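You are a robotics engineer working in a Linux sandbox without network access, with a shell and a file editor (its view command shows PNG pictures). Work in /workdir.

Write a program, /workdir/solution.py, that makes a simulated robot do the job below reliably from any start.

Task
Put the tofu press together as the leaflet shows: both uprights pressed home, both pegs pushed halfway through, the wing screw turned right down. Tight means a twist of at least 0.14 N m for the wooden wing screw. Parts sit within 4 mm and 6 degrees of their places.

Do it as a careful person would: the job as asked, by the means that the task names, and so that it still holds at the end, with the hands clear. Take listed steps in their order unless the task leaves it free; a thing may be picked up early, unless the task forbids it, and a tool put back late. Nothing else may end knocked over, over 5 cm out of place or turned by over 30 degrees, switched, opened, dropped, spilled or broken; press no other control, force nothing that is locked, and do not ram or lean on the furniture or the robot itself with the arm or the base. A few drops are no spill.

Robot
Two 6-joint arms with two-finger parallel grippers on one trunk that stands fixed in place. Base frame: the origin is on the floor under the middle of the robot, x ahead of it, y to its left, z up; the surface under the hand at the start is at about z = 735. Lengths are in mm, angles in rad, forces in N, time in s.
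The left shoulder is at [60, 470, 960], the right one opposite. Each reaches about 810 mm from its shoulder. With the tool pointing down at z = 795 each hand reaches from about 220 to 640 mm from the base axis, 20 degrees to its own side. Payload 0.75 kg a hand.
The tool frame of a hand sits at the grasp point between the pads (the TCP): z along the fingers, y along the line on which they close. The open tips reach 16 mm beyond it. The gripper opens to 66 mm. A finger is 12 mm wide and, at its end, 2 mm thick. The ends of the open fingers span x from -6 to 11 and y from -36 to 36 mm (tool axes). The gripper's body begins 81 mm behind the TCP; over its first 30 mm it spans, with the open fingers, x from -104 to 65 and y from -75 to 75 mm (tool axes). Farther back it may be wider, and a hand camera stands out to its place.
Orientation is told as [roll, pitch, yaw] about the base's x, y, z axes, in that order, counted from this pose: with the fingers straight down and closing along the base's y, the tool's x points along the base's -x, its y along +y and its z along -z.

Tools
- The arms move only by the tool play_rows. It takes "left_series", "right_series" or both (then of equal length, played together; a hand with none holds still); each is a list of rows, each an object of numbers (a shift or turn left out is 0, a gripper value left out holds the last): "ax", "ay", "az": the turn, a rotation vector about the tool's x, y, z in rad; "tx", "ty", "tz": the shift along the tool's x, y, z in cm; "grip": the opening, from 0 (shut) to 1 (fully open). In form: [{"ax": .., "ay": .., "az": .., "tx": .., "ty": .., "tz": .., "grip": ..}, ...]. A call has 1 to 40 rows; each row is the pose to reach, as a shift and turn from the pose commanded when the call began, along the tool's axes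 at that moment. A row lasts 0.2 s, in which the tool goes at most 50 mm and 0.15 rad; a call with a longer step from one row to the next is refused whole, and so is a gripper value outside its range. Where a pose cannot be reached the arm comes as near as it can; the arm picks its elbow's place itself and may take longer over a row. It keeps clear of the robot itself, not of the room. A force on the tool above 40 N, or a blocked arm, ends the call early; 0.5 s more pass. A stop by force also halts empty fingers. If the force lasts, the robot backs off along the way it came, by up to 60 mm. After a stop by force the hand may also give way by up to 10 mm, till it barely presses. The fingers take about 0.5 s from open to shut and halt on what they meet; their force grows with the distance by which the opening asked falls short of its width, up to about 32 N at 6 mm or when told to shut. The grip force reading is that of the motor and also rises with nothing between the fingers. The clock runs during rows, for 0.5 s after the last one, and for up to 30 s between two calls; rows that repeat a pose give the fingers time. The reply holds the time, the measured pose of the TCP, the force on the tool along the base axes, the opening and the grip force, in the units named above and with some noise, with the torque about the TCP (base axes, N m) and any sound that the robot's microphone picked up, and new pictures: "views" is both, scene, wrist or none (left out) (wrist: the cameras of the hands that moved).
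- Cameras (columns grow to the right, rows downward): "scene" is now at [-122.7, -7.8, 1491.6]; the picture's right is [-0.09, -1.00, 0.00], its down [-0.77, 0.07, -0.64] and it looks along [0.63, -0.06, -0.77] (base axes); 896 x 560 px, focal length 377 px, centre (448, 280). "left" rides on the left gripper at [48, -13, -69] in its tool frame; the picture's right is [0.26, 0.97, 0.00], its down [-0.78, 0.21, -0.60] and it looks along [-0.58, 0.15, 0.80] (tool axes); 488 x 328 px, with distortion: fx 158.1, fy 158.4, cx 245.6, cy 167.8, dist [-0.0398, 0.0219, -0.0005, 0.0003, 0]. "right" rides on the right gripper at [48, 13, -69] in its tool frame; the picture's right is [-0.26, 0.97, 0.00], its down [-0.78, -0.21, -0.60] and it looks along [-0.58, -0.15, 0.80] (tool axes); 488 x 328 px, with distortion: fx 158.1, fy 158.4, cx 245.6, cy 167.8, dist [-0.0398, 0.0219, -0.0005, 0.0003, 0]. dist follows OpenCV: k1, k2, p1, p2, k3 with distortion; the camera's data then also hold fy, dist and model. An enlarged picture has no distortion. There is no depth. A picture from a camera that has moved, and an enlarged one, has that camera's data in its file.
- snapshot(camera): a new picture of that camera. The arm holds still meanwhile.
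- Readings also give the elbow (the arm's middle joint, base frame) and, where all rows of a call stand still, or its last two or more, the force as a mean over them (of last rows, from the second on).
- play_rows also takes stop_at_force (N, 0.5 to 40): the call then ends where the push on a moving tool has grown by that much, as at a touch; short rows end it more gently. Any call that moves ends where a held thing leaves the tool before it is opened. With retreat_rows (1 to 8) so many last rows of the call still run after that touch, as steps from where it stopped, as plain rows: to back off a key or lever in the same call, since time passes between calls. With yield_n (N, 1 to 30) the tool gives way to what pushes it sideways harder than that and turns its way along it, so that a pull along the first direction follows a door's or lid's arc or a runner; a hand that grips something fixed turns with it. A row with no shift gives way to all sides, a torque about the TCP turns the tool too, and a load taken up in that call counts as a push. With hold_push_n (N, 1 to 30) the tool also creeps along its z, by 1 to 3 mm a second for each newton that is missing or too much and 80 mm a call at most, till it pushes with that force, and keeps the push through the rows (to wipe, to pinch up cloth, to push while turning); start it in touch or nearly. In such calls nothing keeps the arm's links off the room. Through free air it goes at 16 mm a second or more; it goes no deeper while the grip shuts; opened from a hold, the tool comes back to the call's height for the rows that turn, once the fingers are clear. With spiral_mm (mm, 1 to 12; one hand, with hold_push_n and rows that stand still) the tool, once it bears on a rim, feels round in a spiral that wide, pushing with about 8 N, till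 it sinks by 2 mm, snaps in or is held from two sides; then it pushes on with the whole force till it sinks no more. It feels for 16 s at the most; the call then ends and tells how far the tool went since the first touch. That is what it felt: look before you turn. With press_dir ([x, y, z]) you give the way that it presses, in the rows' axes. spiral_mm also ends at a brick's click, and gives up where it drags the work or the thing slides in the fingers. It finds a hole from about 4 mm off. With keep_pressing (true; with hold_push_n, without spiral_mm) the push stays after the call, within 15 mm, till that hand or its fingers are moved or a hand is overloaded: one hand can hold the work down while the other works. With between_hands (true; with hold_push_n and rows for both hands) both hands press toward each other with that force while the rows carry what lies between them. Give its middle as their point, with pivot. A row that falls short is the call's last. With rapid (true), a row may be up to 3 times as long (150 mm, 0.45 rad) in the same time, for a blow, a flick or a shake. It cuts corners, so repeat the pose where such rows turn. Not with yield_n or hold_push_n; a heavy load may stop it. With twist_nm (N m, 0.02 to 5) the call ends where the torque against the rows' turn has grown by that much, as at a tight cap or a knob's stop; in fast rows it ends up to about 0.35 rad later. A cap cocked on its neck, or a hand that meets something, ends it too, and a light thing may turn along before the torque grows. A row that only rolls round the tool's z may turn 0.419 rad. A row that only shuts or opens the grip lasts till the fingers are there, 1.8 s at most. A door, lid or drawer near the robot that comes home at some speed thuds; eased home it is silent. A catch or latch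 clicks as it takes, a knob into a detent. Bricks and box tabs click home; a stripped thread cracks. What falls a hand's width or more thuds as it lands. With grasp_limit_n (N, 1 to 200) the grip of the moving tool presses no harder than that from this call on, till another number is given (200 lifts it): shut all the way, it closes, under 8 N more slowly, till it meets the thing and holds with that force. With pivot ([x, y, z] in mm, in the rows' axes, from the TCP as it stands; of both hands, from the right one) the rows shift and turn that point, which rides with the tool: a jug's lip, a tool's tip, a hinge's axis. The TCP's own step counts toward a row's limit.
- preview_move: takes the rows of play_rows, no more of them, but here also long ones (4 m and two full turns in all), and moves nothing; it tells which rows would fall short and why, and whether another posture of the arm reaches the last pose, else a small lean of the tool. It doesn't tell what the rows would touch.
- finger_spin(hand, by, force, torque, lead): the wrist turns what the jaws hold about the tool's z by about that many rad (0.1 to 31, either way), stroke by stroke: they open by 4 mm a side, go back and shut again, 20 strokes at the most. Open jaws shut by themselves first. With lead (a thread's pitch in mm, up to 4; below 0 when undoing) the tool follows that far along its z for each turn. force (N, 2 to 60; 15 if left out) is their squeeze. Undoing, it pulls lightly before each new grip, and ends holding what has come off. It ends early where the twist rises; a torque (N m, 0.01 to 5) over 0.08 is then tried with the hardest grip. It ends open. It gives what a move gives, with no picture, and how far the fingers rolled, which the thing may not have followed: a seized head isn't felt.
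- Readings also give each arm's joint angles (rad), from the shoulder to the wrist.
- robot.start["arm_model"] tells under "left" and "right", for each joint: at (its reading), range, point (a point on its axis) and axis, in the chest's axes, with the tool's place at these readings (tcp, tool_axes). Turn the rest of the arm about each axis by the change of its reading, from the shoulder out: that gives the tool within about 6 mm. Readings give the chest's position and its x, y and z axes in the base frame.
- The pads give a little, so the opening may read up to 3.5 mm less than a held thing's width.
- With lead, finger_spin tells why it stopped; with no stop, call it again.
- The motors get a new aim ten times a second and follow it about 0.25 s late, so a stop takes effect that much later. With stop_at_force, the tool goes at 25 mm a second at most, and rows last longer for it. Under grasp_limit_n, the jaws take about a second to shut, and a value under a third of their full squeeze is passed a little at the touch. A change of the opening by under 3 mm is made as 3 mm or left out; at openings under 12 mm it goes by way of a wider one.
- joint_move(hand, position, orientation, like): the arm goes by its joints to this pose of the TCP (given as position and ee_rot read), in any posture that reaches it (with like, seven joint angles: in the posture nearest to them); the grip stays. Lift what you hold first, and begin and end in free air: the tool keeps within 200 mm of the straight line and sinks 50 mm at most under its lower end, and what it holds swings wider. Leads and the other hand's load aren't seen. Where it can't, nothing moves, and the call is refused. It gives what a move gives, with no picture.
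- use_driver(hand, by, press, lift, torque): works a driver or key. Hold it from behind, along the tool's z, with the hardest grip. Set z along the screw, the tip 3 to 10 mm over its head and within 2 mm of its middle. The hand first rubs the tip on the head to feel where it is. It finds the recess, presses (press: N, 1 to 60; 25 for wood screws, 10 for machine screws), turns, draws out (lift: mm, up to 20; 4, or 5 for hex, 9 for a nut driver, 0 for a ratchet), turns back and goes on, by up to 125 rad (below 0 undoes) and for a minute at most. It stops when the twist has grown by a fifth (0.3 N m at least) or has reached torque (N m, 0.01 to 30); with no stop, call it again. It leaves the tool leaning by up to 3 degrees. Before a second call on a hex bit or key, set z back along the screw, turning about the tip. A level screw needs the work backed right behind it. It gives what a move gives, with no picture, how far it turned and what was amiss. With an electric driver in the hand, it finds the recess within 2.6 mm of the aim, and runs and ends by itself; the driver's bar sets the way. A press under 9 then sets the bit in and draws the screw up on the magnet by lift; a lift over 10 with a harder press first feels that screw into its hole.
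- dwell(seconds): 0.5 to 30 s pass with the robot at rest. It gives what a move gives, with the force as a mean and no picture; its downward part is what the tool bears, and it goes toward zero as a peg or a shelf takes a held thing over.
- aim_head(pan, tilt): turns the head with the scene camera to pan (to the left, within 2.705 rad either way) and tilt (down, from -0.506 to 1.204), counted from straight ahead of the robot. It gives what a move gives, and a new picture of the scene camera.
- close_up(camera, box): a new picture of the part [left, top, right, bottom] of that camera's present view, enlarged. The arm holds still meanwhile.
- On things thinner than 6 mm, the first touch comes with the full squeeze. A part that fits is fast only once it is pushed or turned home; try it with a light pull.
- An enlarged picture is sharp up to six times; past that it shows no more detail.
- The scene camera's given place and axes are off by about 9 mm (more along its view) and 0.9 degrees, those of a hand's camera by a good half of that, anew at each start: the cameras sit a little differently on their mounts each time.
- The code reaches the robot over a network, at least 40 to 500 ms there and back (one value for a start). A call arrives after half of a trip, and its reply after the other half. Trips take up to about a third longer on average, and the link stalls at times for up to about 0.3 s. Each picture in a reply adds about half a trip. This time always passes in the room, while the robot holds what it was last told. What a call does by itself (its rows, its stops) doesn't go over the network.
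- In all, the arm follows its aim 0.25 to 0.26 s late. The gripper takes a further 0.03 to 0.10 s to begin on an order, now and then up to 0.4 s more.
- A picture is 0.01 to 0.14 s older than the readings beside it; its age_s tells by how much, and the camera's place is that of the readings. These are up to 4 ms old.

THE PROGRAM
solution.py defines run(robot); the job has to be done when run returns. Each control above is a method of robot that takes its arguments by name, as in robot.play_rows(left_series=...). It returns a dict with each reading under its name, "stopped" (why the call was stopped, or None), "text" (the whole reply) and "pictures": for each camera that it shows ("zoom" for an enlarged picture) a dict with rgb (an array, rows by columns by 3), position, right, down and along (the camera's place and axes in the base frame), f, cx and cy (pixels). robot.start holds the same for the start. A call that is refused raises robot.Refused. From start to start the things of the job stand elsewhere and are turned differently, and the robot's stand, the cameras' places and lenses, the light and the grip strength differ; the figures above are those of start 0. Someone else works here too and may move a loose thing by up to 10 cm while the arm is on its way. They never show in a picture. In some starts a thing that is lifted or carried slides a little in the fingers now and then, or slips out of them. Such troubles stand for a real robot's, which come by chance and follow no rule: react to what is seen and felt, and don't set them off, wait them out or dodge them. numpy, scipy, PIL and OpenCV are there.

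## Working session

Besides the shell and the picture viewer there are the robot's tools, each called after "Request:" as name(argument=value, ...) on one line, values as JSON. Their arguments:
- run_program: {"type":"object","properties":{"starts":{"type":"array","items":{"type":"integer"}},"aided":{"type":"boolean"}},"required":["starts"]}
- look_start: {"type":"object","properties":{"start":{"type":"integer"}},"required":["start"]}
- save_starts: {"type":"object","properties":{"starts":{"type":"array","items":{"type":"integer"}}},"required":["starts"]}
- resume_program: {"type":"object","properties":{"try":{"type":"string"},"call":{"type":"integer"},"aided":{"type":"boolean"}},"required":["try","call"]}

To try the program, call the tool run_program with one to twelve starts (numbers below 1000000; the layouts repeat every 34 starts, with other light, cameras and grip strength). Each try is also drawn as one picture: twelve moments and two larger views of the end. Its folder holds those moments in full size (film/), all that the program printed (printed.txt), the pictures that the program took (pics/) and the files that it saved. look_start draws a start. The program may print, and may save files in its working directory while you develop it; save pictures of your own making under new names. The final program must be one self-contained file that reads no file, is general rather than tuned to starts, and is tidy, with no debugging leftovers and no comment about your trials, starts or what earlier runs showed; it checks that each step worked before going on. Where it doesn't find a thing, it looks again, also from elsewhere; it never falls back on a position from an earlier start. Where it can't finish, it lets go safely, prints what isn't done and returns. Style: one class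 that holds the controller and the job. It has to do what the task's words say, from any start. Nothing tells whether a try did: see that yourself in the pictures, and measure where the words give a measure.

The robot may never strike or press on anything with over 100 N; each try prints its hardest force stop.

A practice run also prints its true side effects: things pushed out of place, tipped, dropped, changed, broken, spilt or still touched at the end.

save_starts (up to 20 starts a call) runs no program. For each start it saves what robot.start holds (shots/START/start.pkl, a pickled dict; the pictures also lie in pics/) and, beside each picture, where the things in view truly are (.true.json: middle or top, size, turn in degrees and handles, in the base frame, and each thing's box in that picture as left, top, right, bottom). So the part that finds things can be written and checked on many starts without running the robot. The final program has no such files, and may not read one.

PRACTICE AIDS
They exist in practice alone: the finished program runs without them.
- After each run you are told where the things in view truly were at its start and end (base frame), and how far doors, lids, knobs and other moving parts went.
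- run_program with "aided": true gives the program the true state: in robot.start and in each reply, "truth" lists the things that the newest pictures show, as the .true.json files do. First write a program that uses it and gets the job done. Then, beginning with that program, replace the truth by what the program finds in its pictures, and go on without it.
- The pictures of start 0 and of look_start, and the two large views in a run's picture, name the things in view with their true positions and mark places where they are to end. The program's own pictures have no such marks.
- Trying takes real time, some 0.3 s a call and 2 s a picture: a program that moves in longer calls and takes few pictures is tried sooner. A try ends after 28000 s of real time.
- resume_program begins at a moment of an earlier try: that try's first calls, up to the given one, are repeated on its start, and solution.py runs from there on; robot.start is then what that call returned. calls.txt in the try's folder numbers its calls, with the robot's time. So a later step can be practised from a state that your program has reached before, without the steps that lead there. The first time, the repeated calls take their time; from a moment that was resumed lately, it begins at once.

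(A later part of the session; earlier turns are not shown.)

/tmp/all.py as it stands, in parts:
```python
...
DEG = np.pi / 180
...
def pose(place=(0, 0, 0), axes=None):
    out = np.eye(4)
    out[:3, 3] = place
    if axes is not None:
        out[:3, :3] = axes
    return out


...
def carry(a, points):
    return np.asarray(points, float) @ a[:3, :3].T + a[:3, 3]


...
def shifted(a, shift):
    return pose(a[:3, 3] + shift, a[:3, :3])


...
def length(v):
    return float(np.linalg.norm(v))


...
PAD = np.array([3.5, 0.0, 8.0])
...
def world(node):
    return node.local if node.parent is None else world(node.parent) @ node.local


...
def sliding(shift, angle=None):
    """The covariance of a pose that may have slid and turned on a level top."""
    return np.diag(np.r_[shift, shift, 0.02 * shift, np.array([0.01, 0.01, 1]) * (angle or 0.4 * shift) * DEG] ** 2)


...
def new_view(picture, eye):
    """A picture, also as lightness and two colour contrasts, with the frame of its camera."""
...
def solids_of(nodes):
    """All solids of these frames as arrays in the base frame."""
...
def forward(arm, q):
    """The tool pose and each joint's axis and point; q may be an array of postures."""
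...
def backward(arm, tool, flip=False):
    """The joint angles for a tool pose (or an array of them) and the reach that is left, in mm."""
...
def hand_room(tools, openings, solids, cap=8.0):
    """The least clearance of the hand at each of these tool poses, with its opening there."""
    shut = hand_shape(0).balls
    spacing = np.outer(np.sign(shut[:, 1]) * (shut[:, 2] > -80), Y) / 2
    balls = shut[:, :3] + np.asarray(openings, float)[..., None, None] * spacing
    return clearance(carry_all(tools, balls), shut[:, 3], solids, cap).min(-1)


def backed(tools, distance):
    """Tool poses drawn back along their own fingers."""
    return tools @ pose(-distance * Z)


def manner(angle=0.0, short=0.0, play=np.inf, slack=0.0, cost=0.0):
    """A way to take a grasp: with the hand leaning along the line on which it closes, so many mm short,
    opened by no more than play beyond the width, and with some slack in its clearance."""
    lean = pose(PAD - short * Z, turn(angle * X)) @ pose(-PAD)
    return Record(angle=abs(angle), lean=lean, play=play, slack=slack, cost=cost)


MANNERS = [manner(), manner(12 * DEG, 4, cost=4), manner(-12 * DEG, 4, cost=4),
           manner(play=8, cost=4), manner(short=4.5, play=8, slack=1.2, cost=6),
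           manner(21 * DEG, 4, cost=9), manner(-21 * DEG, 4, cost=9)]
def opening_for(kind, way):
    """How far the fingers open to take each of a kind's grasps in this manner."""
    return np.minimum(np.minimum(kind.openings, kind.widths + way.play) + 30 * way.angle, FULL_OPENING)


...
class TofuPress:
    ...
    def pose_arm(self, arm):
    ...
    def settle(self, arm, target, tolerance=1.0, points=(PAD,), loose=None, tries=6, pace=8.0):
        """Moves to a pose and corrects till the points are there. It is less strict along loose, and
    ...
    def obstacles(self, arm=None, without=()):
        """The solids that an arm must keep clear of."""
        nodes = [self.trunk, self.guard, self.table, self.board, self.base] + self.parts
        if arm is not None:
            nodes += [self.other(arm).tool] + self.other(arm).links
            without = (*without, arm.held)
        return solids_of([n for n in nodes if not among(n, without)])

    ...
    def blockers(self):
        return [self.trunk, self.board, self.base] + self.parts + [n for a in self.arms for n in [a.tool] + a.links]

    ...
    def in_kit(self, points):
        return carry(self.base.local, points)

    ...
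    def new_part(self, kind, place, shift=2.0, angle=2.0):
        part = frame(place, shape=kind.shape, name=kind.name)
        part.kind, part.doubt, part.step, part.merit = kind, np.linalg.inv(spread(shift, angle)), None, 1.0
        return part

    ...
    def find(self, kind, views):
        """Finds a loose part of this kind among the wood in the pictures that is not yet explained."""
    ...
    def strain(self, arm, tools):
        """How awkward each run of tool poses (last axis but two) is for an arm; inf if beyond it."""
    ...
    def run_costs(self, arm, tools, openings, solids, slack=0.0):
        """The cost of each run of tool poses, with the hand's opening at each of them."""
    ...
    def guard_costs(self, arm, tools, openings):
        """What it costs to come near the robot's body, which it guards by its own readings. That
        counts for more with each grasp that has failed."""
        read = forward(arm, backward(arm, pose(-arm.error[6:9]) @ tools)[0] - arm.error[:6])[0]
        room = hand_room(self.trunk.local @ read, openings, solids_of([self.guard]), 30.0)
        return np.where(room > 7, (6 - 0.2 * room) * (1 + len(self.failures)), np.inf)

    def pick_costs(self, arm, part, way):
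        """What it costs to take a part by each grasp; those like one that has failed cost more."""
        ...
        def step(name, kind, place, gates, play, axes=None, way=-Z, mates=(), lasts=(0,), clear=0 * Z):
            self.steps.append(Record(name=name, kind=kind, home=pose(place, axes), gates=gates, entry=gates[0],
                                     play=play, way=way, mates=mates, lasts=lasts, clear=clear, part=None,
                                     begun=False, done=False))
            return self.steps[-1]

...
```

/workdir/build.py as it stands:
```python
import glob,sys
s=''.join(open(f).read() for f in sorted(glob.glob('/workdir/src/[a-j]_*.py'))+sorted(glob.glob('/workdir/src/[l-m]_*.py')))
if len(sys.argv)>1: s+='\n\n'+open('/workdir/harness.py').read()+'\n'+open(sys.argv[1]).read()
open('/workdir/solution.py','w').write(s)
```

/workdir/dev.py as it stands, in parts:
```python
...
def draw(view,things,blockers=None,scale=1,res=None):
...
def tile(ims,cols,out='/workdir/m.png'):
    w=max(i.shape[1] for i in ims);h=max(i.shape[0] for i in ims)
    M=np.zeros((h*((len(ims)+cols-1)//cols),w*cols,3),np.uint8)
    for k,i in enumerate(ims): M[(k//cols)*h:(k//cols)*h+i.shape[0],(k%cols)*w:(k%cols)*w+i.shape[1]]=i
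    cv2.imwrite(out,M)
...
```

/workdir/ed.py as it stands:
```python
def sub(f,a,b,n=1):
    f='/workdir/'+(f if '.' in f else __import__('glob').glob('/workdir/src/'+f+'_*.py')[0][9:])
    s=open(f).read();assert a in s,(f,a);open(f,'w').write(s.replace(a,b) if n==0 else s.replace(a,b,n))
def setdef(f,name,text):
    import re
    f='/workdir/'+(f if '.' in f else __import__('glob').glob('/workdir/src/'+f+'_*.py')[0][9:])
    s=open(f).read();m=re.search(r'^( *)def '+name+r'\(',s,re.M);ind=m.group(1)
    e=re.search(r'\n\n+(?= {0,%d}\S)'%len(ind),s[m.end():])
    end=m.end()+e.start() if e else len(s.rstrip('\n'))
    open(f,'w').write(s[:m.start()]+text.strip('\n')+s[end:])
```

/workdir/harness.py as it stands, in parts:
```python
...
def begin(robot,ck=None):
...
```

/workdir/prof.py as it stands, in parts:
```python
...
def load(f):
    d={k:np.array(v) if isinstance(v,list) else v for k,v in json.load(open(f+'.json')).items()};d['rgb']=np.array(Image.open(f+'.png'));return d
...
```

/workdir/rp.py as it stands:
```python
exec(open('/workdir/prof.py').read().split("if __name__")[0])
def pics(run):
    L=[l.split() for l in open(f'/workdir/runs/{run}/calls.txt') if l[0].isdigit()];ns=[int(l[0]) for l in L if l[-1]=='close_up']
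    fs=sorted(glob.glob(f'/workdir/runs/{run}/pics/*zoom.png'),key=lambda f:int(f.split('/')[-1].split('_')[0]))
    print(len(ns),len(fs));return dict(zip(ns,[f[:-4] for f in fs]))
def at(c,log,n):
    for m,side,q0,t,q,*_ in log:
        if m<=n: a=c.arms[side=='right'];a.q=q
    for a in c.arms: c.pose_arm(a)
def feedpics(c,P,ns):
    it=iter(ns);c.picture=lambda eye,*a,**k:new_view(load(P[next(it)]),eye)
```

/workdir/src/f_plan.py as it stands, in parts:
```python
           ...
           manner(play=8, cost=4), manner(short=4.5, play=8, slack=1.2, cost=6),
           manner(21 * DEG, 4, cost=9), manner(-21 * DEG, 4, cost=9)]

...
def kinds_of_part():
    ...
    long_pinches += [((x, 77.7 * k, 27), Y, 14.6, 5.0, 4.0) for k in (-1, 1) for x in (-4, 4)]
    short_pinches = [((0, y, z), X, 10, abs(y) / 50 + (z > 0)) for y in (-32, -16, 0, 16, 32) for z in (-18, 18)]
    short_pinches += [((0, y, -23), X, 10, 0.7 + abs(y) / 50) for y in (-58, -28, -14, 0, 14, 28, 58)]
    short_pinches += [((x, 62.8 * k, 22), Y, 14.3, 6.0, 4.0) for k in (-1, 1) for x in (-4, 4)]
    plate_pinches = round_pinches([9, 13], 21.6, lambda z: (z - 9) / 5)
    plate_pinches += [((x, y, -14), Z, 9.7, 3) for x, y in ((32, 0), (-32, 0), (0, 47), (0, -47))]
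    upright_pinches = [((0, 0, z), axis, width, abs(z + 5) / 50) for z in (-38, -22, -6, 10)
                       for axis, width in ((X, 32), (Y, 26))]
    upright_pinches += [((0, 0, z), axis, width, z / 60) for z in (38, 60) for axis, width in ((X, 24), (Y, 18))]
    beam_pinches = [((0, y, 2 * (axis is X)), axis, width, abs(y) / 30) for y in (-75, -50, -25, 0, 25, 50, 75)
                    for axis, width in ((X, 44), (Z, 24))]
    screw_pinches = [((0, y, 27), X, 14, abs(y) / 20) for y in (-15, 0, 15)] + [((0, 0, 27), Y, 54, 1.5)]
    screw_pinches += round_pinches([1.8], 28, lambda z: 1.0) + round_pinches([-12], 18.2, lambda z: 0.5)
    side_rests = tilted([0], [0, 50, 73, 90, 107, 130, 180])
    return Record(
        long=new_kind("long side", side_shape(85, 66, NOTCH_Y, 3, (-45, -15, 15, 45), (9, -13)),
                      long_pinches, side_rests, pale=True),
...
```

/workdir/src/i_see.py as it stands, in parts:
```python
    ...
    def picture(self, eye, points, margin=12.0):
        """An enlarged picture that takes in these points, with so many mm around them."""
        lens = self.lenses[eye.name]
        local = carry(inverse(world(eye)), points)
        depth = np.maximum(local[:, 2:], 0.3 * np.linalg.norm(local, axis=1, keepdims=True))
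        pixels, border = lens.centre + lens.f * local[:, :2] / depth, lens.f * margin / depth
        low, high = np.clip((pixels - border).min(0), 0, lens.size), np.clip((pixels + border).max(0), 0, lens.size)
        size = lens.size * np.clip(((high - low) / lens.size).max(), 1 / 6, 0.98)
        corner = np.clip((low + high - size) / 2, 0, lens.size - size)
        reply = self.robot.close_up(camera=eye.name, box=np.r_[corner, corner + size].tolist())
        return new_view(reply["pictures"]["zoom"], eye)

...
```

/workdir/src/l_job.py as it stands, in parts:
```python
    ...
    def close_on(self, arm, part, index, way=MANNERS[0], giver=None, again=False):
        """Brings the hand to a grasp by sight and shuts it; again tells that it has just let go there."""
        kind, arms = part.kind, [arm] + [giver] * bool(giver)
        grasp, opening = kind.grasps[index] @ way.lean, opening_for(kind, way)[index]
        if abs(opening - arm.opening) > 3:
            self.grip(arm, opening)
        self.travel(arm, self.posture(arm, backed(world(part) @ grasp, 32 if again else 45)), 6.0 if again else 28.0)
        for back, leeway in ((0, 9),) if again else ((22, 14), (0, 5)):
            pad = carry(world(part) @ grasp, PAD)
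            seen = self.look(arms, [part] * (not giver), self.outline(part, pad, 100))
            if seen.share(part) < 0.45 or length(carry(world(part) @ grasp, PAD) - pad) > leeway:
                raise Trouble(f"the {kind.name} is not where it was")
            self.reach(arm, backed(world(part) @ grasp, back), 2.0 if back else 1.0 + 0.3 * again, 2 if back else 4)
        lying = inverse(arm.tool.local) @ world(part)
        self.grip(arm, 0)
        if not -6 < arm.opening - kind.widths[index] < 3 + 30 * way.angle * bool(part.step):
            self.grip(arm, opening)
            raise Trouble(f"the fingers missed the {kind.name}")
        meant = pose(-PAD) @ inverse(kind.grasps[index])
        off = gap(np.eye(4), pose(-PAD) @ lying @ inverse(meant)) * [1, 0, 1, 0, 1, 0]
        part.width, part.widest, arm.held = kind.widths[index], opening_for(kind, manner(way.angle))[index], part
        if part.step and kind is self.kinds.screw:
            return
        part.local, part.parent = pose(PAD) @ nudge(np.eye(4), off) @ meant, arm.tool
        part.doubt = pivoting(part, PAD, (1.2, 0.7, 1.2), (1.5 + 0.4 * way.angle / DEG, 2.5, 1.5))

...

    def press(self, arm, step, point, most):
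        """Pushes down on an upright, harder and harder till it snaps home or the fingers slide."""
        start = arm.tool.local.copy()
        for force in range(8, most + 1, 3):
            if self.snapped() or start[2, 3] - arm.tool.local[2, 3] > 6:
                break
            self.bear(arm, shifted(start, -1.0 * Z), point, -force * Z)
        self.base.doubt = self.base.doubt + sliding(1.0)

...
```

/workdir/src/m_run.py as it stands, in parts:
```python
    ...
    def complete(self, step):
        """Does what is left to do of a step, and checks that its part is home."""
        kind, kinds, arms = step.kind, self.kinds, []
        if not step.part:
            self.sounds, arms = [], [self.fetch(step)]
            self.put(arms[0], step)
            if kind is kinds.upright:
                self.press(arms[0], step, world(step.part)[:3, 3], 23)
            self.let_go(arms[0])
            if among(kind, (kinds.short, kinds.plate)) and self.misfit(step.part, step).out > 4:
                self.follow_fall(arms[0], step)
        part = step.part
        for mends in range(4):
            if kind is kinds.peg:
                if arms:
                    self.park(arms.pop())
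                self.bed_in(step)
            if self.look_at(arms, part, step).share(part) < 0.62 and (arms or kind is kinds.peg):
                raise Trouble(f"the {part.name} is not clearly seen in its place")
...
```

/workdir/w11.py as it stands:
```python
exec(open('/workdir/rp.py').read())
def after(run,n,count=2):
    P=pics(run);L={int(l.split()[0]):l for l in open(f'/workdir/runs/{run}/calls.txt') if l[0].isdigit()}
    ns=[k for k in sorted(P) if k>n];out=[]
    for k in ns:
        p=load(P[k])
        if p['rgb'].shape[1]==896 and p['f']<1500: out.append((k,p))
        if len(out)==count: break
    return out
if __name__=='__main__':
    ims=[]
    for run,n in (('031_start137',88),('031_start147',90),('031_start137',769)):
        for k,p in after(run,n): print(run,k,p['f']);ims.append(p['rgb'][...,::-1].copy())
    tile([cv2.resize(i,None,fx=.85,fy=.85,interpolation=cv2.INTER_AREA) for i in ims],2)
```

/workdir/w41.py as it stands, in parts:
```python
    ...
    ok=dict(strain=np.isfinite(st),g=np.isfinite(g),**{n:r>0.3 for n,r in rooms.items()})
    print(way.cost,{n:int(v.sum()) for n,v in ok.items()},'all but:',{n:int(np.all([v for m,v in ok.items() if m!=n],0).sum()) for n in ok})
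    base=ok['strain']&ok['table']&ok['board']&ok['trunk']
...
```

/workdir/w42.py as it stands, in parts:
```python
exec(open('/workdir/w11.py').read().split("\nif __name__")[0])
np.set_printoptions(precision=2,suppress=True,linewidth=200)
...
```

```bash
cd /workdir; export OMP_NUM_THREADS=1 OPENBLAS_NUM_THREADS=1; cat > e.py <<'E'
from ed import *
sub('f','''           manner(21 * DEG, 4, cost=9), manner(-21 * DEG, 4, cost=9)]''','''           manner(21 * DEG, 4, cost=9), manner(-21 * DEG, 4, cost=9),
           manner(27 * DEG, 4, 8, 1.2, cost=18), manner(-27 * DEG, 4, 8, 1.2, cost=18)]''')
sub('f','''    upright_pinches += [((0, 0, z), axis, width, z / 60) for z in (38, 60) for axis, width in ((X, 24), (Y, 18))]''',
'''    upright_pinches += [((0, 0, z), axis, width, cost) for z, cost in ((-64, 3.0), (38, 0.6), (60, 1.0))
                        for axis, width in ((X, 24), (Y, 18))]''')
sub('l','''    def press(self, arm, step, point, most):''','''    def centre(self, arm, step):
        """Draws the held block, and by its knob the plate, to the middle of the mould."""
        off = (self.in_kit(step.home[:3, 3]) - world(step.part)[:3, 3]) * [1, 1, 0]
        if length(off) > 2.2:
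            self.settle(arm, shifted(arm.tool.local, off + Z), 0.7, loose=Z, tries=3, pace=4.0)
            for mate, _ in step.mates:
                mate.part.doubt = mate.part.doubt + sliding(1.5, 1.0)

    def press(self, arm, step, point, most):''')
sub('m','''                self.press(arms[0], step, world(step.part)[:3, 3], 23)
''','''                self.press(arms[0], step, world(step.part)[:3, 3], 23)
            if kind is kinds.block:
                self.centre(arms[0], step)
''')
E
python3 e.py; grep -n "def sliding" -A6 src/*.py; cat x8.py; cat > x8.py <<'E'
def run(robot):
    c=begin(robot,'043_start261/ck_252.pkl');c.until='right upright';c.run()
E
python3 build.py; python3 offplan.py 0 4 5 8 17 19 20 23 27; python3 build.py x8.py
```

```text
src/d_vision.py:26:def sliding(shift, angle=None):
src/d_vision.py-27-    """The covariance of a pose that may have slid and turned on a level top."""
src/d_vision.py-28-    return np.diag(np.r_[shift, shift, 0.02 * shift, np.array([0.01, 0.01, 1]) * (angle or 0.4 * shift) * DEG] ** 2)
src/d_vision.py-29-
src/d_vision.py-30-
src/d_vision.py-31-def pivoting(part, pivot, shifts, angles):
src/d_vision.py-32-    """The covariance of a part that may have shifted, or turned about a point, in its parent's axes."""
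def run(robot):
    c=begin(robot,'036_start189/ck_478.pkl');c.until='right peg';c.run()
0 [540.0, -80.0] | far long  l9 w10 t40 H10 w10 | near long l4 w10 t40 | left shor l6 w10 t50 | right sho l8 w10 t70 H8 w10 | plate r2 w22 t20 | block r2 w44 t30 | left upri l2 w32 t50 | right upr l8 w24 t30 H8 w32 | beam r4 w44 t30 | left peg r9 w8 t0 H9 w8 | right peg r10 w8 t0 | wing scre r3 w28 t13 20
4 [490.0, -30.0] | far long  l3 w10 t50 | near long l2 w10 t40 | left shor l2 w10 t40 | right sho l8 w10 t50 H8 w10 | plate r2 w22 t30 | block r2 w44 t50 | left upri l2 w32 t50 | right upr l8 w24 t30 H8 w32 | beam r2 w44 t30 | left peg r9 w8 t0 H9 w8 | right peg r10 w8 t0 | wing scre r3 w28 t22 20
5 [490.0, -30.0] | far long  l3 w10 t50 | near long l2 w10 t40 | left shor l2 w10 t40 | right sho l8 w10 t70 H9 w10 | plate r2 w22 t20 | block r2 w44 t30 | left upri l2 w32 t30 | right upr l9 w32 t20 H9 w26 | beam r3 w44 t30 | left peg r9 w8 t0 H9 w8 | right peg r10 w8 t0 | wing scre r3 w28 t13 21
8 [490.0, -30.0] | far long  l3 w10 t50 | near long l2 w10 t40 | left shor l2 w10 t40 | right sho l8 w10 t70 H9 w10 | plate r2 w22 t30 | block r2 w44 t30 | left upri l3 w24 t30 | right upr l8 w32 t10 H8 w26 | beam r2 w44 t30 | left peg r9 w8 t0 H9 w8 | right peg r10 w8 t0 | wing scre r7 w28 t2 M4 21
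17 [490.0, -30.0] | far long  l3 w10 t50 | near long l2 w10 t40 | left shor l2 w10 t40 | right sho l8 w10 t70 H9 w10 | plate r2 w22 t30 | block r2 w44 t30 | left upri l3 w32 t0 | right upr l8 w32 t20 H9 w26 | beam r2 w44 t30 | left peg r9 w8 t0 H9 w8 | right peg r10 w8 t0 | wing scre r7 w28 t2 M4 23
19 [490.0, 20.0] | far long  l3 w10 t50 | near long l2 w10 t30 | left shor l2 w10 t30 | right sho l6 w10 t50 | plate r4 w22 t30 | block r2 w44 t40 | left upri l16 w24 t30 H16 w26 BRIDGE | right upr l8 w32 t30 H9 w26 | beam r4 w44 t30 | left peg r9 w8 t0 H9 w8 | right peg r9 w8 t0 H9 w8 | wing scre r3 w28 t36 55
20 [540.0, -80.0] | far long  l9 w10 t40 H10 w10 | near long l4 w10 t40 | left shor l6 w10 t50 | right sho l8 w10 t50 H8 w10 | plate r2 w22 t20 | block r2 w44 t30 | left upri l5 w32 t30 | right upr l8 w24 t30 H8 w32 | beam r4 w44 t30 | left peg r9 w8 t0 H9 w8 | right peg r10 w8 t0 | wing scre r3 w28 t13 19
23 [440.0, -30.0] | far long  l2 w10 t50 | near long l2 w10 t30 | left shor l2 w10 t30 | right sho l9 w10 t50 H9 w10 | plate r2 w22 t20 | block r2 w44 t20 | left upri l9 w32 t10 | right upr l9 w32 t30 H8 w26 | beam r2 w44 t30 | left peg r9 w8 t0 H9 w8 | right peg r10 w8 t0 H10 w8 | wing scre r3 w28 t36 33
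27 [490.0, 20.0] | far long  l3 w10 t50 | near long l2 w10 t30 | left shor l2 w10 t30 | right sho l6 w10 t50 | plate l3 w22 t20 | block r2 w44 t40 | left upri l3 w24 t40 | right upr l8 w32 t32 H9 w26 | beam r3 w44 t40 | left peg r9 w8 t0 H9 w8 | right peg r9 w8 t0 H9 w8 | wing scre r8 w54 t1 M4 35
```

Request:
resume_program(try="043_start261", call=252)

```text
start 261: the program ran to its end; ended at 854 s after 207 calls; force stops 0; side effects: none; picture: runs/044_start261/film.png
truly, at the start (base frame, mm): long mould side middle [525.0, 270.0, 780.0], turned -90.0 degrees; short mould side middle [410.0, 270.0, 777.0], turned -90.0 degrees; locking peg middle [285.0, -230.0, 761.0], turned -90.0 degrees; long mould side middle [470.0, 270.0, 780.0], turned -90.0 degrees; short mould side middle [355.0, 270.0, 777.0], turned -90.0 degrees; locking peg middle [285.0, -285.0, 761.0], turned -90.0 degrees; pressing plate middle [404.0, -261.0, 766.0], turned -90.0 degrees; pressure block middle [236.0, -414.0, 775.0], turned -77.0 degrees; press beam middle [518.0, -335.0, 759.0], turned -90.0 degrees; press upright middle [240.0, 415.0, 760.0], turned 103.0 degrees; press upright middle [205.0, 333.0, 755.0], turned 173.0 degrees; wooden wing screw middle [388.0, -478.0, 762.0], turned -1.0 degrees; tea cloth middle [663.0, 405.0, 754.0], its own corners [[698.0, 460.0, 736.0], [685.0, 341.0, 736.0], [648.0, 419.0, 776.0], [651.0, 518.0, 736.0]], 24% lying open; six-dot tile middle [453.0, 660.0, 740.0], turned 1.0 degrees; one-dot tile middle [422.0, 660.0, 740.0], turned 1.0 degrees; six-dot tile middle [483.0, 660.0, 740.0], turned 1.0 degrees
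truly, at the end (base frame, mm): long mould side middle [390.0, -30.0, 798.0], turned -90.0 degrees; short mould side middle [440.0, -96.0, 801.0], turned -180.0 degrees; locking peg middle [285.0, -230.0, 761.0], turned -90.0 degrees; long mould side middle [490.0, -30.0, 798.0], turned -90.0 degrees; short mould side middle [440.0, 35.0, 801.0], turned -180.0 degrees; locking peg middle [285.0, -285.0, 761.0], turned -90.0 degrees; pressing plate middle [440.0, -29.0, 790.0], turned 90.0 degrees; pressure block middle [439.0, -30.0, 809.0], turned 87.0 degrees; press beam middle [518.0, -335.0, 759.0], turned -90.0 degrees; press upright middle [440.0, 78.0, 824.0], turned 90.0 degrees; press upright middle [206.0, 334.0, 755.0], turned -180.0 degrees; wooden wing screw middle [388.0, -478.0, 762.0], turned -1.0 degrees; four-dot tile middle [300.0, 660.0, 740.0], turned -1.0 degrees; four-bamboo tile middle [330.0, 660.0, 740.0], turned -1.0 degrees; one-bamboo tile middle [269.0, 660.0, 740.0], turned 0.0 degrees; three-dot tile middle [361.0, 660.0, 740.0], turned 1.0 degrees
upright
right upright: no upright is in sight that could be taken
== ck 402 trouble t=732.1 real=358
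  best_match 404 base 0.84
  find 404 upright NONE
  look 407 all 0.75 base 0.90 0.6/0.2 | tool 0.4/0.1
  find 410 upright [201.3 342.9 754. ] [-0.2  1.  -0.1] 0.93
  plan upright left cost inf way 0.0 direct True w32.0 pad [  0.   0. -38.] tilt 86 (0.5s)
  forget upright
right upright: no upright is in sight that could be taken
== ck 412 trouble t=752.9 real=382
  best_match 414 base 0.84
  find 414 upright NONE
  look 417 all 0.76 base 0.89 0.7/0.2 | tool 0.5/0.1
  find 420 upright [201.3 343.  754.3] [-0.2  1.  -0.1] 0.92
  plan upright left cost inf way 0.0 direct True w32.0 pad [  0.   0. -38.] tilt 86 (0.5s)
  forget upright
right upright: no upright is in sight that could be taken
== ck 422 trouble t=775.3 real=414
  best_match 424 base 0.84
  find 424 upright NONE
  look 427 all 0.76 base 0.89 0.3/0.2 | tool 0.3/0.1
  find 430 upright [201.3 343.4 754.2] [-0.2  1.  -0.1] 0.93
  plan upright left cost inf way 0.0 direct True w32.0 pad [  0.   0. -38.] tilt 86 (0.5s)
  forget upright
right upright: no upright is in sight that could be taken
== ck 432 trouble t=797.6 real=443
  best_match 434 base 0.84
  find 434 upright NONE
  look 437 all 0.75 base 0.89 0.4/0.2 | tool 0.4/0.1
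  find 440 upright [200.9 342.4 754.3] [-0.2  1.  -0.1] 0.93
  look 445 all 0.80 base 0.76 0.1/0.1 | tool 0.8/0.3
  plan upright left cost inf way 0.0 direct True w32.0 pad [  0.   0. -38.] tilt 86 (0.5s)
  forget upright
right upright: no upright is in sight that could be taken
== ck 449 trouble t=833.8 real=490
  best_match 451 base 0.84
  find 451 upright NONE
  look 454 all 0.74 base 0.88 0.6/0.2 | tool 0.4/0.1
  find 457 upright [201.8 343.  754.2] [-0.2  1.  -0.1] 0.93
  plan upright left cost inf way 0.0 direct True w32.0 pad [  0.   0. -38.] tilt 85 (0.5s)
  forget upright
right upright: no upright is in sight that could be taken
the right upright could not be fitted
Not done: right upright, beam, left peg, right peg, wing screw
 END far long side: out -0.8 lag -0.5 aside 0.4 askew 0.4
 END near long side: out -1.0 lag -0.8 aside 0.9 askew 0.2
 END left short side: out -0.8 lag -0.7 aside 0.3 askew 0.7
 END right short side: out -0.6 lag -0.5 aside 0.8 askew 0.5
 END plate: out -0.7 lag 0.1 aside 1.1 askew 0.9
 END block: out -1.6 lag -1.5 aside 0.5 askew 0.2
 END left upright: out -0.3 lag -0.3 aside 0.2 askew 0.5
base [441.1 -19.7 771. ] 0.6 t=854.2 calls 459 real=516
```

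```bash
cd /workdir; export OMP_NUM_THREADS=1 OPENBLAS_NUM_THREADS=1; python3 build.py; head -45 runs/044_start261/printed.txt; sed -n '402,414p' runs/044_start261/calls.txt; ls runs/044_start261/pics | tail -5; cat > w43.py <<'E'
exec(open('/workdir/w11.py').read().split("\nif __name__")[0])
np.set_printoptions(precision=2,suppress=True,linewidth=200)
c=ck('044_start261/ck_412.pkl');a=c.arms[0]
L=[l.split() for l in open('/workdir/runs/044_start261/calls.txt') if l[0].isdigit()];ns=[int(l[0]) for l in L if l[-1]=='close_up' and int(l[0])>252]
fs=sorted(glob.glob('/workdir/runs/044_start261/pics/*zoom.png'),key=lambda f:int(f.split('/')[-1].split('_')[0]));print(len(ns),len(fs))
P=dict(zip(ns[::-1],[f[:-4] for f in fs[::-1]]))
q0=a.q.copy();at(c,c.log,407)
c.picture=lambda eye,*aa,**k:new_view(load(P[410]),eye)
part=c.find(c.kinds.upright,[new_view(load(P[409]),a.eye)])
print(part.merit,part.local);pickle.dump(part.local,open('up23b.pkl','wb'))
c.parts.append(part)
tile([draw(new_view(load(P[410]),a.eye),[c.board,part],c.blockers(),2)],1)
a.q=q0;c.pose_arm(a)
kind=part.kind
for way in MANNERS:
    at=world(part)@kind.grasps@way.lean
    tools=np.stack([at, backed(at, 18), backed(at, 40), pose(30 * Z) @ at], 1)
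    st=c.strain(a,tools);op=opening_for(kind,way)
    rooms={n:hand_room(tools,op[:,None],solids_of(o)).min(1)+way.slack for n,o in dict(trunk=[c.trunk],guard=[c.guard],table=[c.table],board=[c.board]).items()}
    g=c.guard_costs(a,at,op)
    ok=dict(strain=np.isfinite(st),g=np.isfinite(g),**{n:r>0.3 for n,r in rooms.items()})
    print(way.cost,'all but:',{n:int(np.all([v for m,v in ok.items() if m!=n],0).sum()) for n in ok}, np.isfinite(c.pick_costs(a,part,way)).sum())
    base=ok['strain']&ok['table']&ok['board']&ok['trunk']
    for k in np.nonzero(base)[0][:8]:
        read = forward(a, backward(a, pose(-a.error[6:9]) @ at[k])[0] - a.error[:6])[0]
        print('  ',k,kind.widths[k],at[k][:3,3],'z',at[k][:3,2],st[k].round(1),{n:round(float(r[k]),1) for n,r in rooms.items()},hand_room(c.trunk.local @ read, op[k], solids_of([c.guard]), 30.0))
E
python3 w43.py
```

```text
## block
  plan block right cost 1.9 way 0.0 direct True w44.0 pad [0. 0. 0.] tilt 20 (0.7s)
  look 256 all 0.96 base 0.00 0.0/0.0 | tool 0.5/0.1 | block 0.4/0.8 0.98
  look 260 all 0.96 base 0.00 0.0/0.0 | tool 0.3/0.0 | block 0.1/0.2 0.99
  grasp 263 right w44.0 gap 43.0 F28.3 tilt 20
  look 266 all 0.97 base 0.00 0.0/0.0 | tool 0.2/0.0 | block 0.3/0.3 0.98
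== ck 266 fetched t=479.4 real=31
  look 270 all 0.88 base 0.98 0.0/0.0 | tool 0.5/0.2 | plate 0.1/0.1 0.99 | block 0.1/0.4 0.97
  settle 272 x2 False tol 0.8 miss 3.5
  look 274 all 0.88 base 0.98 0.0/0.0 | tool 0.2/0.0 | plate 0.0/0.0 0.98 | block 0.1/0.3 0.97
  feed 282 54.7/0.3 52.0/0.6 50.9/0.3 48.5/0.3 46.9/1.2 44.8/0.8 42.5/0.4 F [2.4 3.3 3.1]
  look 284 all 0.89 base 0.98 0.2/0.0 | tool 0.3/0.0 | plate 0.0/0.1 0.99 | block 0.1/0.3 0.98
  feed 293 42.2/0.1 33.5/0.8 31.0/0.4 29.8/0.4 29.3/0.9 27.1/0.6 25.4/1.1 24.1/1.0 22.7/1.1 20.2/0.7 F [-0.6 -2.1  3.3]
  look 295 all 0.89 base 0.97 0.0/0.0 | tool 0.5/0.1 | plate 0.1/0.2 0.99 | block 0.1/0.2 0.98
  feed 299 19.7/0.7 10.3/0.3 4.0/0.8 0.9/0.3 -1.1/0.4 F [-6.3 -8.   4. ]
  look 301 all 0.89 base 0.97 0.1/0.0 | tool 0.2/0.0 | plate 0.1/0.1 0.96 | block 0.1/0.4 0.98
 held block: out -1.1 lag -1.0 aside 3.3 askew 0.2
  look 306 all 0.89 base 0.97 0.1/0.0 | tool 0.5/0.1 | block 0.7/0.1 0.98 | plate 3.0/0.2 0.98
 DONE block: out -1.6 lag -1.5 aside 0.5 askew 0.2
== ck 306  t=540.3 real=108
## left upright
  plan upright left cost 1.9 way 0.0 direct True w32.0 pad [  0.   0. -22.] tilt 40 (0.1s)
  look 312 all 0.92 base 0.00 0.0/0.0 | tool 1.9/0.2 | upright 0.2/0.4 0.93
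  look 315 all 0.92 base 0.00 0.0/0.0 | tool 0.5/0.1 | upright 0.1/0.2 0.92
  grasp 318 left w32.0 gap 31.0 F28.0 tilt 40
  look 321 all 0.89 base 0.00 0.0/0.0 | tool 0.2/0.0 | upright 11.1/29.4 0.89
== ck 321 fetched t=568.5 real=147
  look 324 all 0.85 base 0.95 0.0/0.1 | tool 0.7/0.2 | upright 2.6/1.9 0.93
  settle 326 x2 False tol 0.5 miss 2.1
  look 328 all 0.85 base 0.96 0.0/0.0 | tool 0.3/0.2 | upright 0.2/0.4 0.89
  settle 334 x6 True tol 0.5 miss 0.6
  feed 337 21.1/0.5 16.7/0.8 14.0/0.2 11.5/0.3 F [ 0.2 -1.3  3.6]
  look 339 all 0.83 base 0.84 0.1/0.1 | tool 0.3/0.1 | upright 0.2/0.2 0.88
  feed 343 11.4/0.2 3.4/0.3 1.7/0.4 1.0/0.5 1.0/0.6 F [-2.8  2.5  8. ]
  look 345 all 0.84 base 0.94 0.2/0.0 | tool 0.1/0.1 | upright 0.2/0.5 0.91
   SOUND 348 heard: snap
 held left upright: out -0.5 lag -0.4 aside 0.2 askew 0.8
  look 352 all 0.85 base 0.93 0.1/0.0 | tool 0.4/0.1 | upright 0.4/0.3 0.92
 DONE left upright: out -0.3 lag -0.3 aside 0.2 askew 0.5
== ck 352  t=619.4 real=224
## right upright
right upright: no upright is in sight that could be taken
== ck 352 trouble t=619.4 real=224
  best_match 357 base 0.84
  find 357 upright NONE
402 732.1 s joint_move
403 732.7 s close_up
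404 733.1 s close_up
405 736.8 s play_rows
406 741.8 s play_rows
407 742.0 s close_up
408 742.6 s close_up
409 743.0 s close_up
410 746.2 s close_up
411 751.9 s play_rows
412 752.9 s joint_move
413 753.7 s close_up
414 754.1 s close_up
507_zoom.png
508_zoom.json
508_zoom.png
509_zoom.json
509_zoom.png
94 95
0.9239343853642341 [[ -0.9   -0.39  -0.21 201.51]
 [ -0.22  -0.01   0.97 342.72]
 [ -0.38   0.92  -0.08 753.84]
 [  0.     0.     0.     1.  ]]
0.0 all but: {'strain': 0, 'g': 0, 'trunk': 0, 'guard': 0, 'table': 0, 'board': 0} 0
4 all but: {'strain': 0, 'g': 0, 'trunk': 0, 'guard': 0, 'table': 0, 'board': 4} 0
4 all but: {'strain': 0, 'g': 0, 'trunk': 0, 'guard': 0, 'table': 0, 'board': 5} 0
4 all but: {'strain': 0, 'g': 0, 'trunk': 0, 'guard': 0, 'table': 0, 'board': 0} 0
6 all but: {'strain': 0, 'g': 0, 'trunk': 0, 'guard': 0, 'table': 0, 'board': 0} 0
9 all but: {'strain': 0, 'g': 0, 'trunk': 0, 'guard': 0, 'table': 0, 'board': 5} 0
   52 32.0 [212.48 295.52 763.15] z [-0.24  0.62 -0.75] 0.6 {'trunk': 1.0, 'guard': -12.8, 'table': 8.0, 'board': 7.2} -12.181324
   522 24.0 [217.9  270.18 765.22] z [-0.24  0.62 -0.75] 0.7 {'trunk': 6.5, 'guard': -7.5, 'table': 8.0, 'board': 8.0} -7.3103085
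9 all but: {'strain': 0, 'g': 0, 'trunk': 0, 'guard': 0, 'table': 0, 'board': 6} 0
18 all but: {'strain': 0, 'g': 3, 'trunk': 0, 'guard': 0, 'table': 0, 'board': 12} 0
   51 32.0 [212.29 296.85 764.8 ] z [-0.26  0.46 -0.85] 0.6 {'trunk': 4.2, 'guard': -0.0, 'table': 9.2, 'board': 4.7} -2.7724805
   52 32.0 [213.19 295.95 763.22] z [-0.33  0.57 -0.76] 0.6 {'trunk': 9.2, 'guard': 0.2, 'table': 9.2, 'board': 5.7} -1.0414579
   165 32.0 [208.95 312.44 763.53] z [-0.26  0.46 -0.85] 0.6 {'trunk': 0.8, 'guard': -3.4, 'table': 9.2, 'board': 3.4} -5.8050117
   166 32.0 [209.85 311.54 761.95] z [-0.33  0.57 -0.76] 0.6 {'trunk': 9.2, 'guard': -3.2, 'table': 9.2, 'board': 4.5} -4.020286
   292 32.0 [206.51 327.14 760.68] z [-0.33  0.57 -0.76] 0.6 {'trunk': 6.2, 'guard': -6.5, 'table': 9.2, 'board': 1.9} -6.957638
   520 24.0 [216.83 272.7  768.26] z [-0.2   0.34 -0.92] 0.6 {'trunk': 1.5, 'guard': 4.3, 'table': 9.2, 'board': 6.3} 4.7480993
   521 24.0 [217.72 271.5  766.87] z [-0.26  0.46 -0.85] 0.6 {'trunk': 9.2, 'guard': 6.0, 'table': 9.2, 'board': 6.8} 2.2333777
   522 24.0 [218.62 270.6  765.29] z [-0.33  0.57 -0.76] 0.7 {'trunk': 9.2, 'guard': 5.8, 'table': 9.2, 'board': 7.6} 3.8407927
18 all but: {'strain': 1, 'g': 0, 'trunk': 0, 'guard': 0, 'table': 0, 'board': 11} 0
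```

```bash
cd /workdir; export OMP_NUM_THREADS=1 OPENBLAS_NUM_THREADS=1; cat > w42.py <<'E'
exec(open('/workdir/w11.py').read().split("\nif __name__")[0])
np.set_printoptions(precision=2,suppress=True,linewidth=200)
c=ck('044_start261/ck_412.pkl')
L=pickle.load(open('up23b.pkl','rb'))
a=c.arms[0];kind=c.kinds.upright;part=c.new_part(kind,L)
for ang in (27,31,35,39,44):
 for sg in (1,-1):
  for short in (4,):
    way=manner(sg*ang*DEG,short,8,1.2)
    at=world(part)@kind.grasps@way.lean;op=opening_for(kind,way)
    tools=np.stack([at, backed(at, 18), backed(at, 40), pose(30 * Z) @ at], 1)
    cs=c.run_costs(a,tools,op[:,None],c.obstacles(without=[part]),way.slack)
    for k in np.nonzero(np.isfinite(cs))[0]:
        read = forward(a, backward(a, pose(-a.error[6:9]) @ at[k])[0] - a.error[:6])[0]
        print(sg*ang,k,kind.widths[k],f'z{carry(kind.grasps[k],PAD)[2]:.0f} along {np.arcsin(kind.grasps[k][2,2])/DEG:.0f}','z',at[k][:3,2],cs[k].round(1),hand_room(c.trunk.local @ read, op[k], solids_of([c.guard]), 30.0).round(1))
E
python3 w42.py
```

```text
27 520 24.0 z-64 along 30 z [-0.2   0.34 -0.92] 1.8 4.7
27 521 24.0 z-64 along 40 z [-0.26  0.46 -0.85] 0.7 2.2
27 522 24.0 z-64 along 50 z [-0.33  0.57 -0.76] 0.8 3.8
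31 51 32.0 z-38 along 40 z [-0.32  0.43 -0.85] 1.1 4.6
31 52 32.0 z-38 along 50 z [-0.38  0.53 -0.76] 0.9 6.3
31 166 32.0 z-22 along 50 z [-0.38  0.53 -0.76] 1.2 3.3
31 519 24.0 z-64 along 20 z [-0.21  0.18 -0.96] 1.8 7.5
31 520 24.0 z-64 along 30 z [-0.26  0.31 -0.91] 0.9 11.0
31 521 24.0 z-64 along 40 z [-0.32  0.43 -0.85] 0.8 9.6
31 522 24.0 z-64 along 50 z [-0.38  0.53 -0.76] 0.7 11.2
-31 496 24.0 z-64 along 30 z [-0.26  0.31 -0.91] 1.7 9.2
35 51 32.0 z-38 along 40 z [-0.38  0.39 -0.84] 2.1 11.0
35 52 32.0 z-38 along 50 z [-0.44  0.49 -0.75] 1.3 13.5
35 166 32.0 z-22 along 50 z [-0.44  0.49 -0.75] 3.1 10.5
35 518 24.0 z-64 along 10 z [-0.23  0.02 -0.97] 1.3 6.1
35 519 24.0 z-64 along 20 z [-0.27  0.15 -0.95] 1.3 10.2
35 520 24.0 z-64 along 30 z [-0.32  0.28 -0.91] 1.2 14.7
35 521 24.0 z-64 along 40 z [-0.38  0.39 -0.84] 1.0 16.9
35 522 24.0 z-64 along 50 z [-0.44  0.49 -0.75] 0.9 18.4
-35 5 32.0 z-38 along 40 z [-0.38  0.39 -0.84] 3.2 7.8
-35 495 24.0 z-64 along 40 z [-0.38  0.39 -0.84] 2.8 16.3
-35 496 24.0 z-64 along 30 z [-0.32  0.28 -0.91] 1.6 11.8
-35 497 24.0 z-64 along 20 z [-0.27  0.15 -0.95] 1.5 7.8
-35 498 24.0 z-64 along 10 z [-0.23  0.02 -0.97] 2.4 4.1
39 52 32.0 z-38 along 50 z [-0.49  0.44 -0.75] 2.5 19.0
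39 517 24.0 z-64 along -0 z [-0.26 -0.13 -0.96] 2.8 5.4
39 518 24.0 z-64 along 10 z [-0.29 -0.   -0.96] 2.8 8.9
39 519 24.0 z-64 along 20 z [-0.33  0.13 -0.93] 3.0 12.9
39 520 24.0 z-64 along 30 z [-0.38  0.24 -0.89] 2.2 17.4
39 521 24.0 z-64 along 40 z [-0.44  0.35 -0.83] 1.5 22.2
39 522 24.0 z-64 along 50 z [-0.49  0.44 -0.75] 1.1 25.5
-39 495 24.0 z-64 along 40 z [-0.44  0.35 -0.83] 2.3 19.0
-39 496 24.0 z-64 along 30 z [-0.38  0.24 -0.89] 2.4 14.6
-39 497 24.0 z-64 along 20 z [-0.33  0.13 -0.93] 3.0 10.6
-39 498 24.0 z-64 along 10 z [-0.29 -0.   -0.96] 2.7 7.0
44 522 24.0 z-64 along 50 z [-0.56  0.39 -0.74] 1.9 27.2
-44 494 24.0 z-64 along 50 z [-0.56  0.39 -0.74] 5.5 26.6
```

View /workdir/m.png

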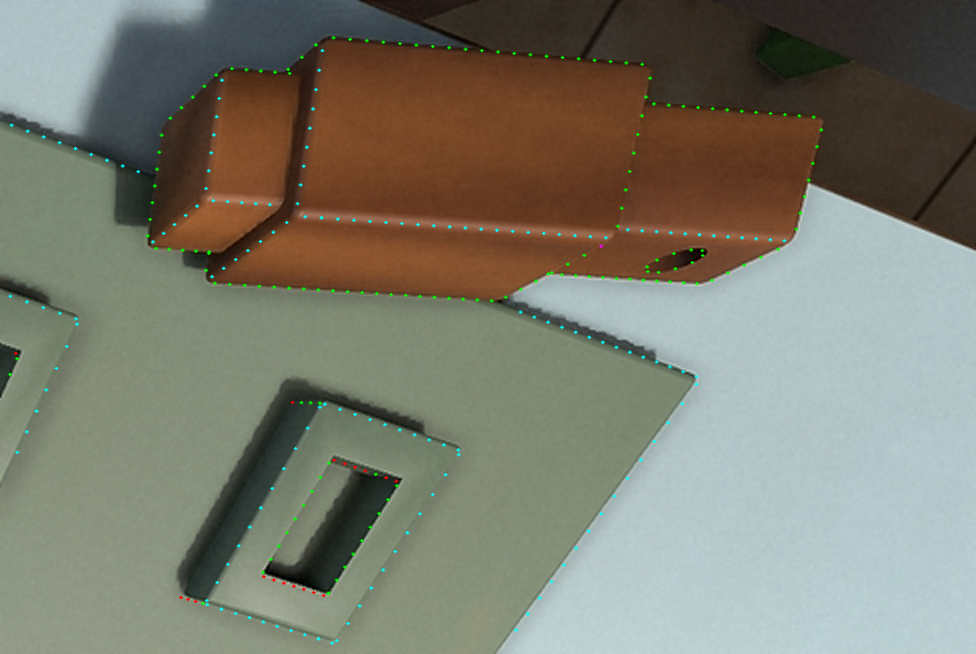

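```bash
cd /workdir; export OMP_NUM_THREADS=1 OPENBLAS_NUM_THREADS=1; cat > e.py <<'E'
from ed import *
sub('f','''manner(27 * DEG, 4, 8, 1.2, cost=18), manner(-27 * DEG, 4, 8, 1.2, cost=18)]''','''manner(32 * DEG, 4, 8, 1.2, cost=20), manner(-32 * DEG, 4, 8, 1.2, cost=20)]''')
sub('l','''< 3 + 30 * way.angle * bool(part.step):''','''< 3 + 30 * way.angle:''')
E
python3 e.py; cat > x8.py <<'E'
def run(robot):
    c=begin(robot,'044_start261/ck_352.pkl');c.until='right upright';c.run()
E
python3 build.py x8.py
```

```text
(no output)
```

Request:
resume_program(try="044_start261", call=352)

```text
start 261: the program ran to its end; ended at 896 s after 139 calls; force stops 0; side effects: tp post2 on the floor; picture: runs/045_start261/film.png
truly, at the start (base frame, mm): long mould side middle [525.0, 270.0, 780.0], turned -90.0 degrees; short mould side middle [410.0, 270.0, 777.0], turned -90.0 degrees; locking peg middle [285.0, -230.0, 761.0], turned -90.0 degrees; long mould side middle [470.0, 270.0, 780.0], turned -90.0 degrees; short mould side middle [355.0, 270.0, 777.0], turned -90.0 degrees; locking peg middle [285.0, -285.0, 761.0], turned -90.0 degrees; pressing plate middle [404.0, -261.0, 766.0], turned -90.0 degrees; pressure block middle [236.0, -414.0, 775.0], turned -77.0 degrees; press beam middle [518.0, -335.0, 759.0], turned -90.0 degrees; press upright middle [240.0, 415.0, 760.0], turned 103.0 degrees; press upright middle [205.0, 333.0, 755.0], turned 173.0 degrees; wooden wing screw middle [388.0, -478.0, 762.0], turned -1.0 degrees; tea cloth middle [663.0, 405.0, 754.0], its own corners [[698.0, 460.0, 736.0], [685.0, 341.0, 736.0], [648.0, 419.0, 776.0], [651.0, 518.0, 736.0]], 24% lying open; six-dot tile middle [453.0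, 660.0, 740.0], turned 1.0 degrees; one-dot tile middle [422.0, 660.0, 740.0], turned 1.0 degrees; six-dot tile middle [483.0, 660.0, 740.0], turned 1.0 degrees
truly, at the end (base frame, mm): long mould side middle [390.0, -30.0, 798.0], turned -90.0 degrees; short mould side middle [440.0, -95.0, 801.0], turned -180.0 degrees; locking peg middle [285.0, -230.0, 761.0], turned -90.0 degrees; long mould side middle [490.0, -29.0, 798.0], turned -90.0 degrees; short mould side middle [440.0, 36.0, 801.0], turned -180.0 degrees; locking peg middle [285.0, -285.0, 761.0], turned -90.0 degrees; pressing plate middle [439.0, -28.0, 790.0], turned 90.0 degrees; pressure block middle [439.0, -29.0, 809.0], turned 88.0 degrees; press beam middle [518.0, -335.0, 759.0], turned -90.0 degrees; press upright middle [440.0, 78.0, 824.0], turned 91.0 degrees; wooden wing screw middle [388.0, -478.0, 762.0], turned -1.0 degrees; four-dot tile middle [300.0, 660.0, 740.0], turned -1.0 degrees; four-bamboo tile middle [330.0, 660.0, 740.0], turned -1.0 degrees; one-bamboo tile middle [269.0, 660.0, 740.0], turned 0.0 degrees; three-dot tile middle [361.0, 660.0, 740.0], turned 1.0 degrees; five-dot tile middle [239.0, 660.0, 740.0], turned 0.0 degrees
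right NONE
  look 384 all 0.76 base 0.90 0.6/0.2 | tool 0.5/0.1
  find 386 upright NONE
  look 391 all 0.80 base 0.78 0.4/0.0 | tool 1.0/0.2
  find 393 upright NONE
right upright: no upright is in sight that could be taken
== ck 395 trouble t=711.2 real=110
  best_match 397 base 0.84
  find 397 upright NONE
  look 400 all 0.75 base 0.88 0.5/0.2 | tool 0.5/0.1
  find 402 upright NONE
  look 407 all 0.80 base 0.77 0.3/0.1 | tool 0.9/0.2
  find 409 upright NONE
right upright: no upright is in sight that could be taken
== ck 411 trouble t=741.3 real=140
  best_match 413 base 0.84
  find 413 upright NONE
  look 416 all 0.75 base 0.89 0.6/0.2 | tool 0.5/0.1
  find 418 upright NONE
  look 423 all 0.81 base 0.77 0.3/0.1 | tool 0.8/0.2
  find 425 upright NONE
right upright: no upright is in sight that could be taken
== ck 427 trouble t=771.0 real=165
  best_match 429 base 0.84
  find 429 upright NONE
  look 432 all 0.74 base 0.89 0.5/0.3 | tool 0.5/0.0
  find 434 upright NONE
  look 439 all 0.80 base 0.77 0.2/0.1 | tool 0.7/0.2
  find 441 upright NONE
right upright: no upright is in sight that could be taken
== ck 443 trouble t=801.9 real=192
  best_match 445 base 0.84
  find 445 upright NONE
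  look 448 all 0.76 base 0.89 0.5/0.2 | tool 0.3/0.1
  find 450 upright NONE
  look 455 all 0.81 base 0.78 0.2/0.1 | tool 0.8/0.1
  find 457 upright NONE
right upright: no upright is in sight that could be taken
== ck 459 trouble t=833.2 real=224
  best_match 461 base 0.84
  find 461 upright NONE
  look 464 all 0.75 base 0.90 0.7/0.2 | tool 0.4/0.1
  find 466 upright NONE
  look 471 all 0.81 base 0.79 0.3/0.0 | tool 0.5/0.1
  find 473 upright NONE
right upright: no upright is in sight that could be taken
== ck 475 trouble t=864.6 real=263
  best_match 477 base 0.84
  find 477 upright NONE
  look 480 all 0.74 base 0.89 0.4/0.2 | tool 0.3/0.0
  find 482 upright NONE
  look 487 all 0.82 base 0.80 0.2/0.1 | tool 0.6/0.1
  find 489 upright NONE
right upright: no upright is in sight that could be taken
== ck 491 trouble t=896.0 real=301
CAP
 END far long side: out -0.8 lag -0.5 aside 0.4 askew 0.4
 END near long side: out -1.0 lag -0.8 aside 0.9 askew 0.2
 END left short side: out -0.8 lag -0.7 aside 0.3 askew 0.7
 END right short side: out -0.6 lag -0.5 aside 0.8 askew 0.5
 END plate: out -0.7 lag 0.1 aside 1.1 askew 0.9
 END block: out -1.6 lag -1.5 aside 0.5 askew 0.2
 END left upright: out -0.3 lag -0.3 aside 0.2 askew 0.5
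base [440.9 -18.9 771. ] 0.7 t=896.0 calls 491 real=301
```

```bash
cd /workdir; head -30 runs/045_start261/printed.txt; sed -n '353,382p' runs/045_start261/calls.txt | tr '\n' ';'; ls runs/045_start261/looks | head -12
```

```text
## right upright
right upright: no upright is in sight that could be taken
== ck 352 trouble t=0 real=2
  best_match 357 base 0.84
  find 357 upright NONE
  look 360 all 0.75 base 0.90 0.5/0.2 | tool 0.5/0.1
  find 363 upright [202.  342.5 754.2] [-0.2  1.  -0.1] 0.92
  plan upright left cost 32.3 way 20 direct False w24.0 pad [  0.   0. -64.] tilt 49 (0.5s)
  look 369 all 0.92 base 0.00 0.0/0.0 | tool 0.8/0.2 | upright 0.8/0.4 0.94
  look 372 all 0.92 base 0.00 0.0/0.0 | tool 0.3/0.0 | upright 0.2/0.0 0.95
   SOUND 375 heard: thud, thud
right upright: the fingers missed the upright
== ck 376 trouble t=672.8 real=69
  best_match 381 base 0.84
  forget upright
  find 381 upright NONE
  look 384 all 0.76 base 0.90 0.6/0.2 | tool 0.5/0.1
  find 386 upright NONE
  look 391 all 0.80 base 0.78 0.4/0.0 | tool 1.0/0.2
  find 393 upright NONE
right upright: no upright is in sight that could be taken
== ck 395 trouble t=711.2 real=110
  best_match 397 base 0.84
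  find 397 upright NONE
  look 400 all 0.75 base 0.88 0.5/0.2 | tool 0.5/0.1
  find 402 upright NONE
  look 407 all 0.80 base 0.77 0.3/0.1 | tool 0.9/0.2
  find 409 upright NONE
right upright: no upright is in sight that could be taken
== ck 411 trouble t=741.3 real=140
353 625.3 s play_rows;354 630.4 s play_rows;355 631.4 s joint_move;356 631.7 s close_up;357 632.1 s close_up;358 636.3 s play_rows;359 641.3 s play_rows;360 641.6 s close_up;361 642.4 s close_up;362 642.8 s close_up;363 647.2 s close_up;364 652.9 s play_rows;365 653.9 s joint_move;366 655.9 s play_rows;367 660.2 s play_rows;368 660.5 s close_up;369 660.9 s close_up;370 664.2 s play_rows;371 664.5 s close_up;372 665.0 s close_up;373 667.7 s play_rows;374 669.6 s play_rows;375 671.4 s play_rows;376 672.8 s play_rows;377 676.2 s play_rows;378 680.4 s play_rows;379 681.4 s joint_move;380 681.7 s close_up;381 682.1 s close_up;382 685.1 s play_rows;0360.jpg
0363.jpg
0369.jpg
0372.jpg
0381.jpg
0384.jpg
0386.jpg
0391.jpg
0393.jpg
0397.jpg
0400.jpg
0402.jpg
```

View /workdir/runs/045_start261/looks/0372.jpg

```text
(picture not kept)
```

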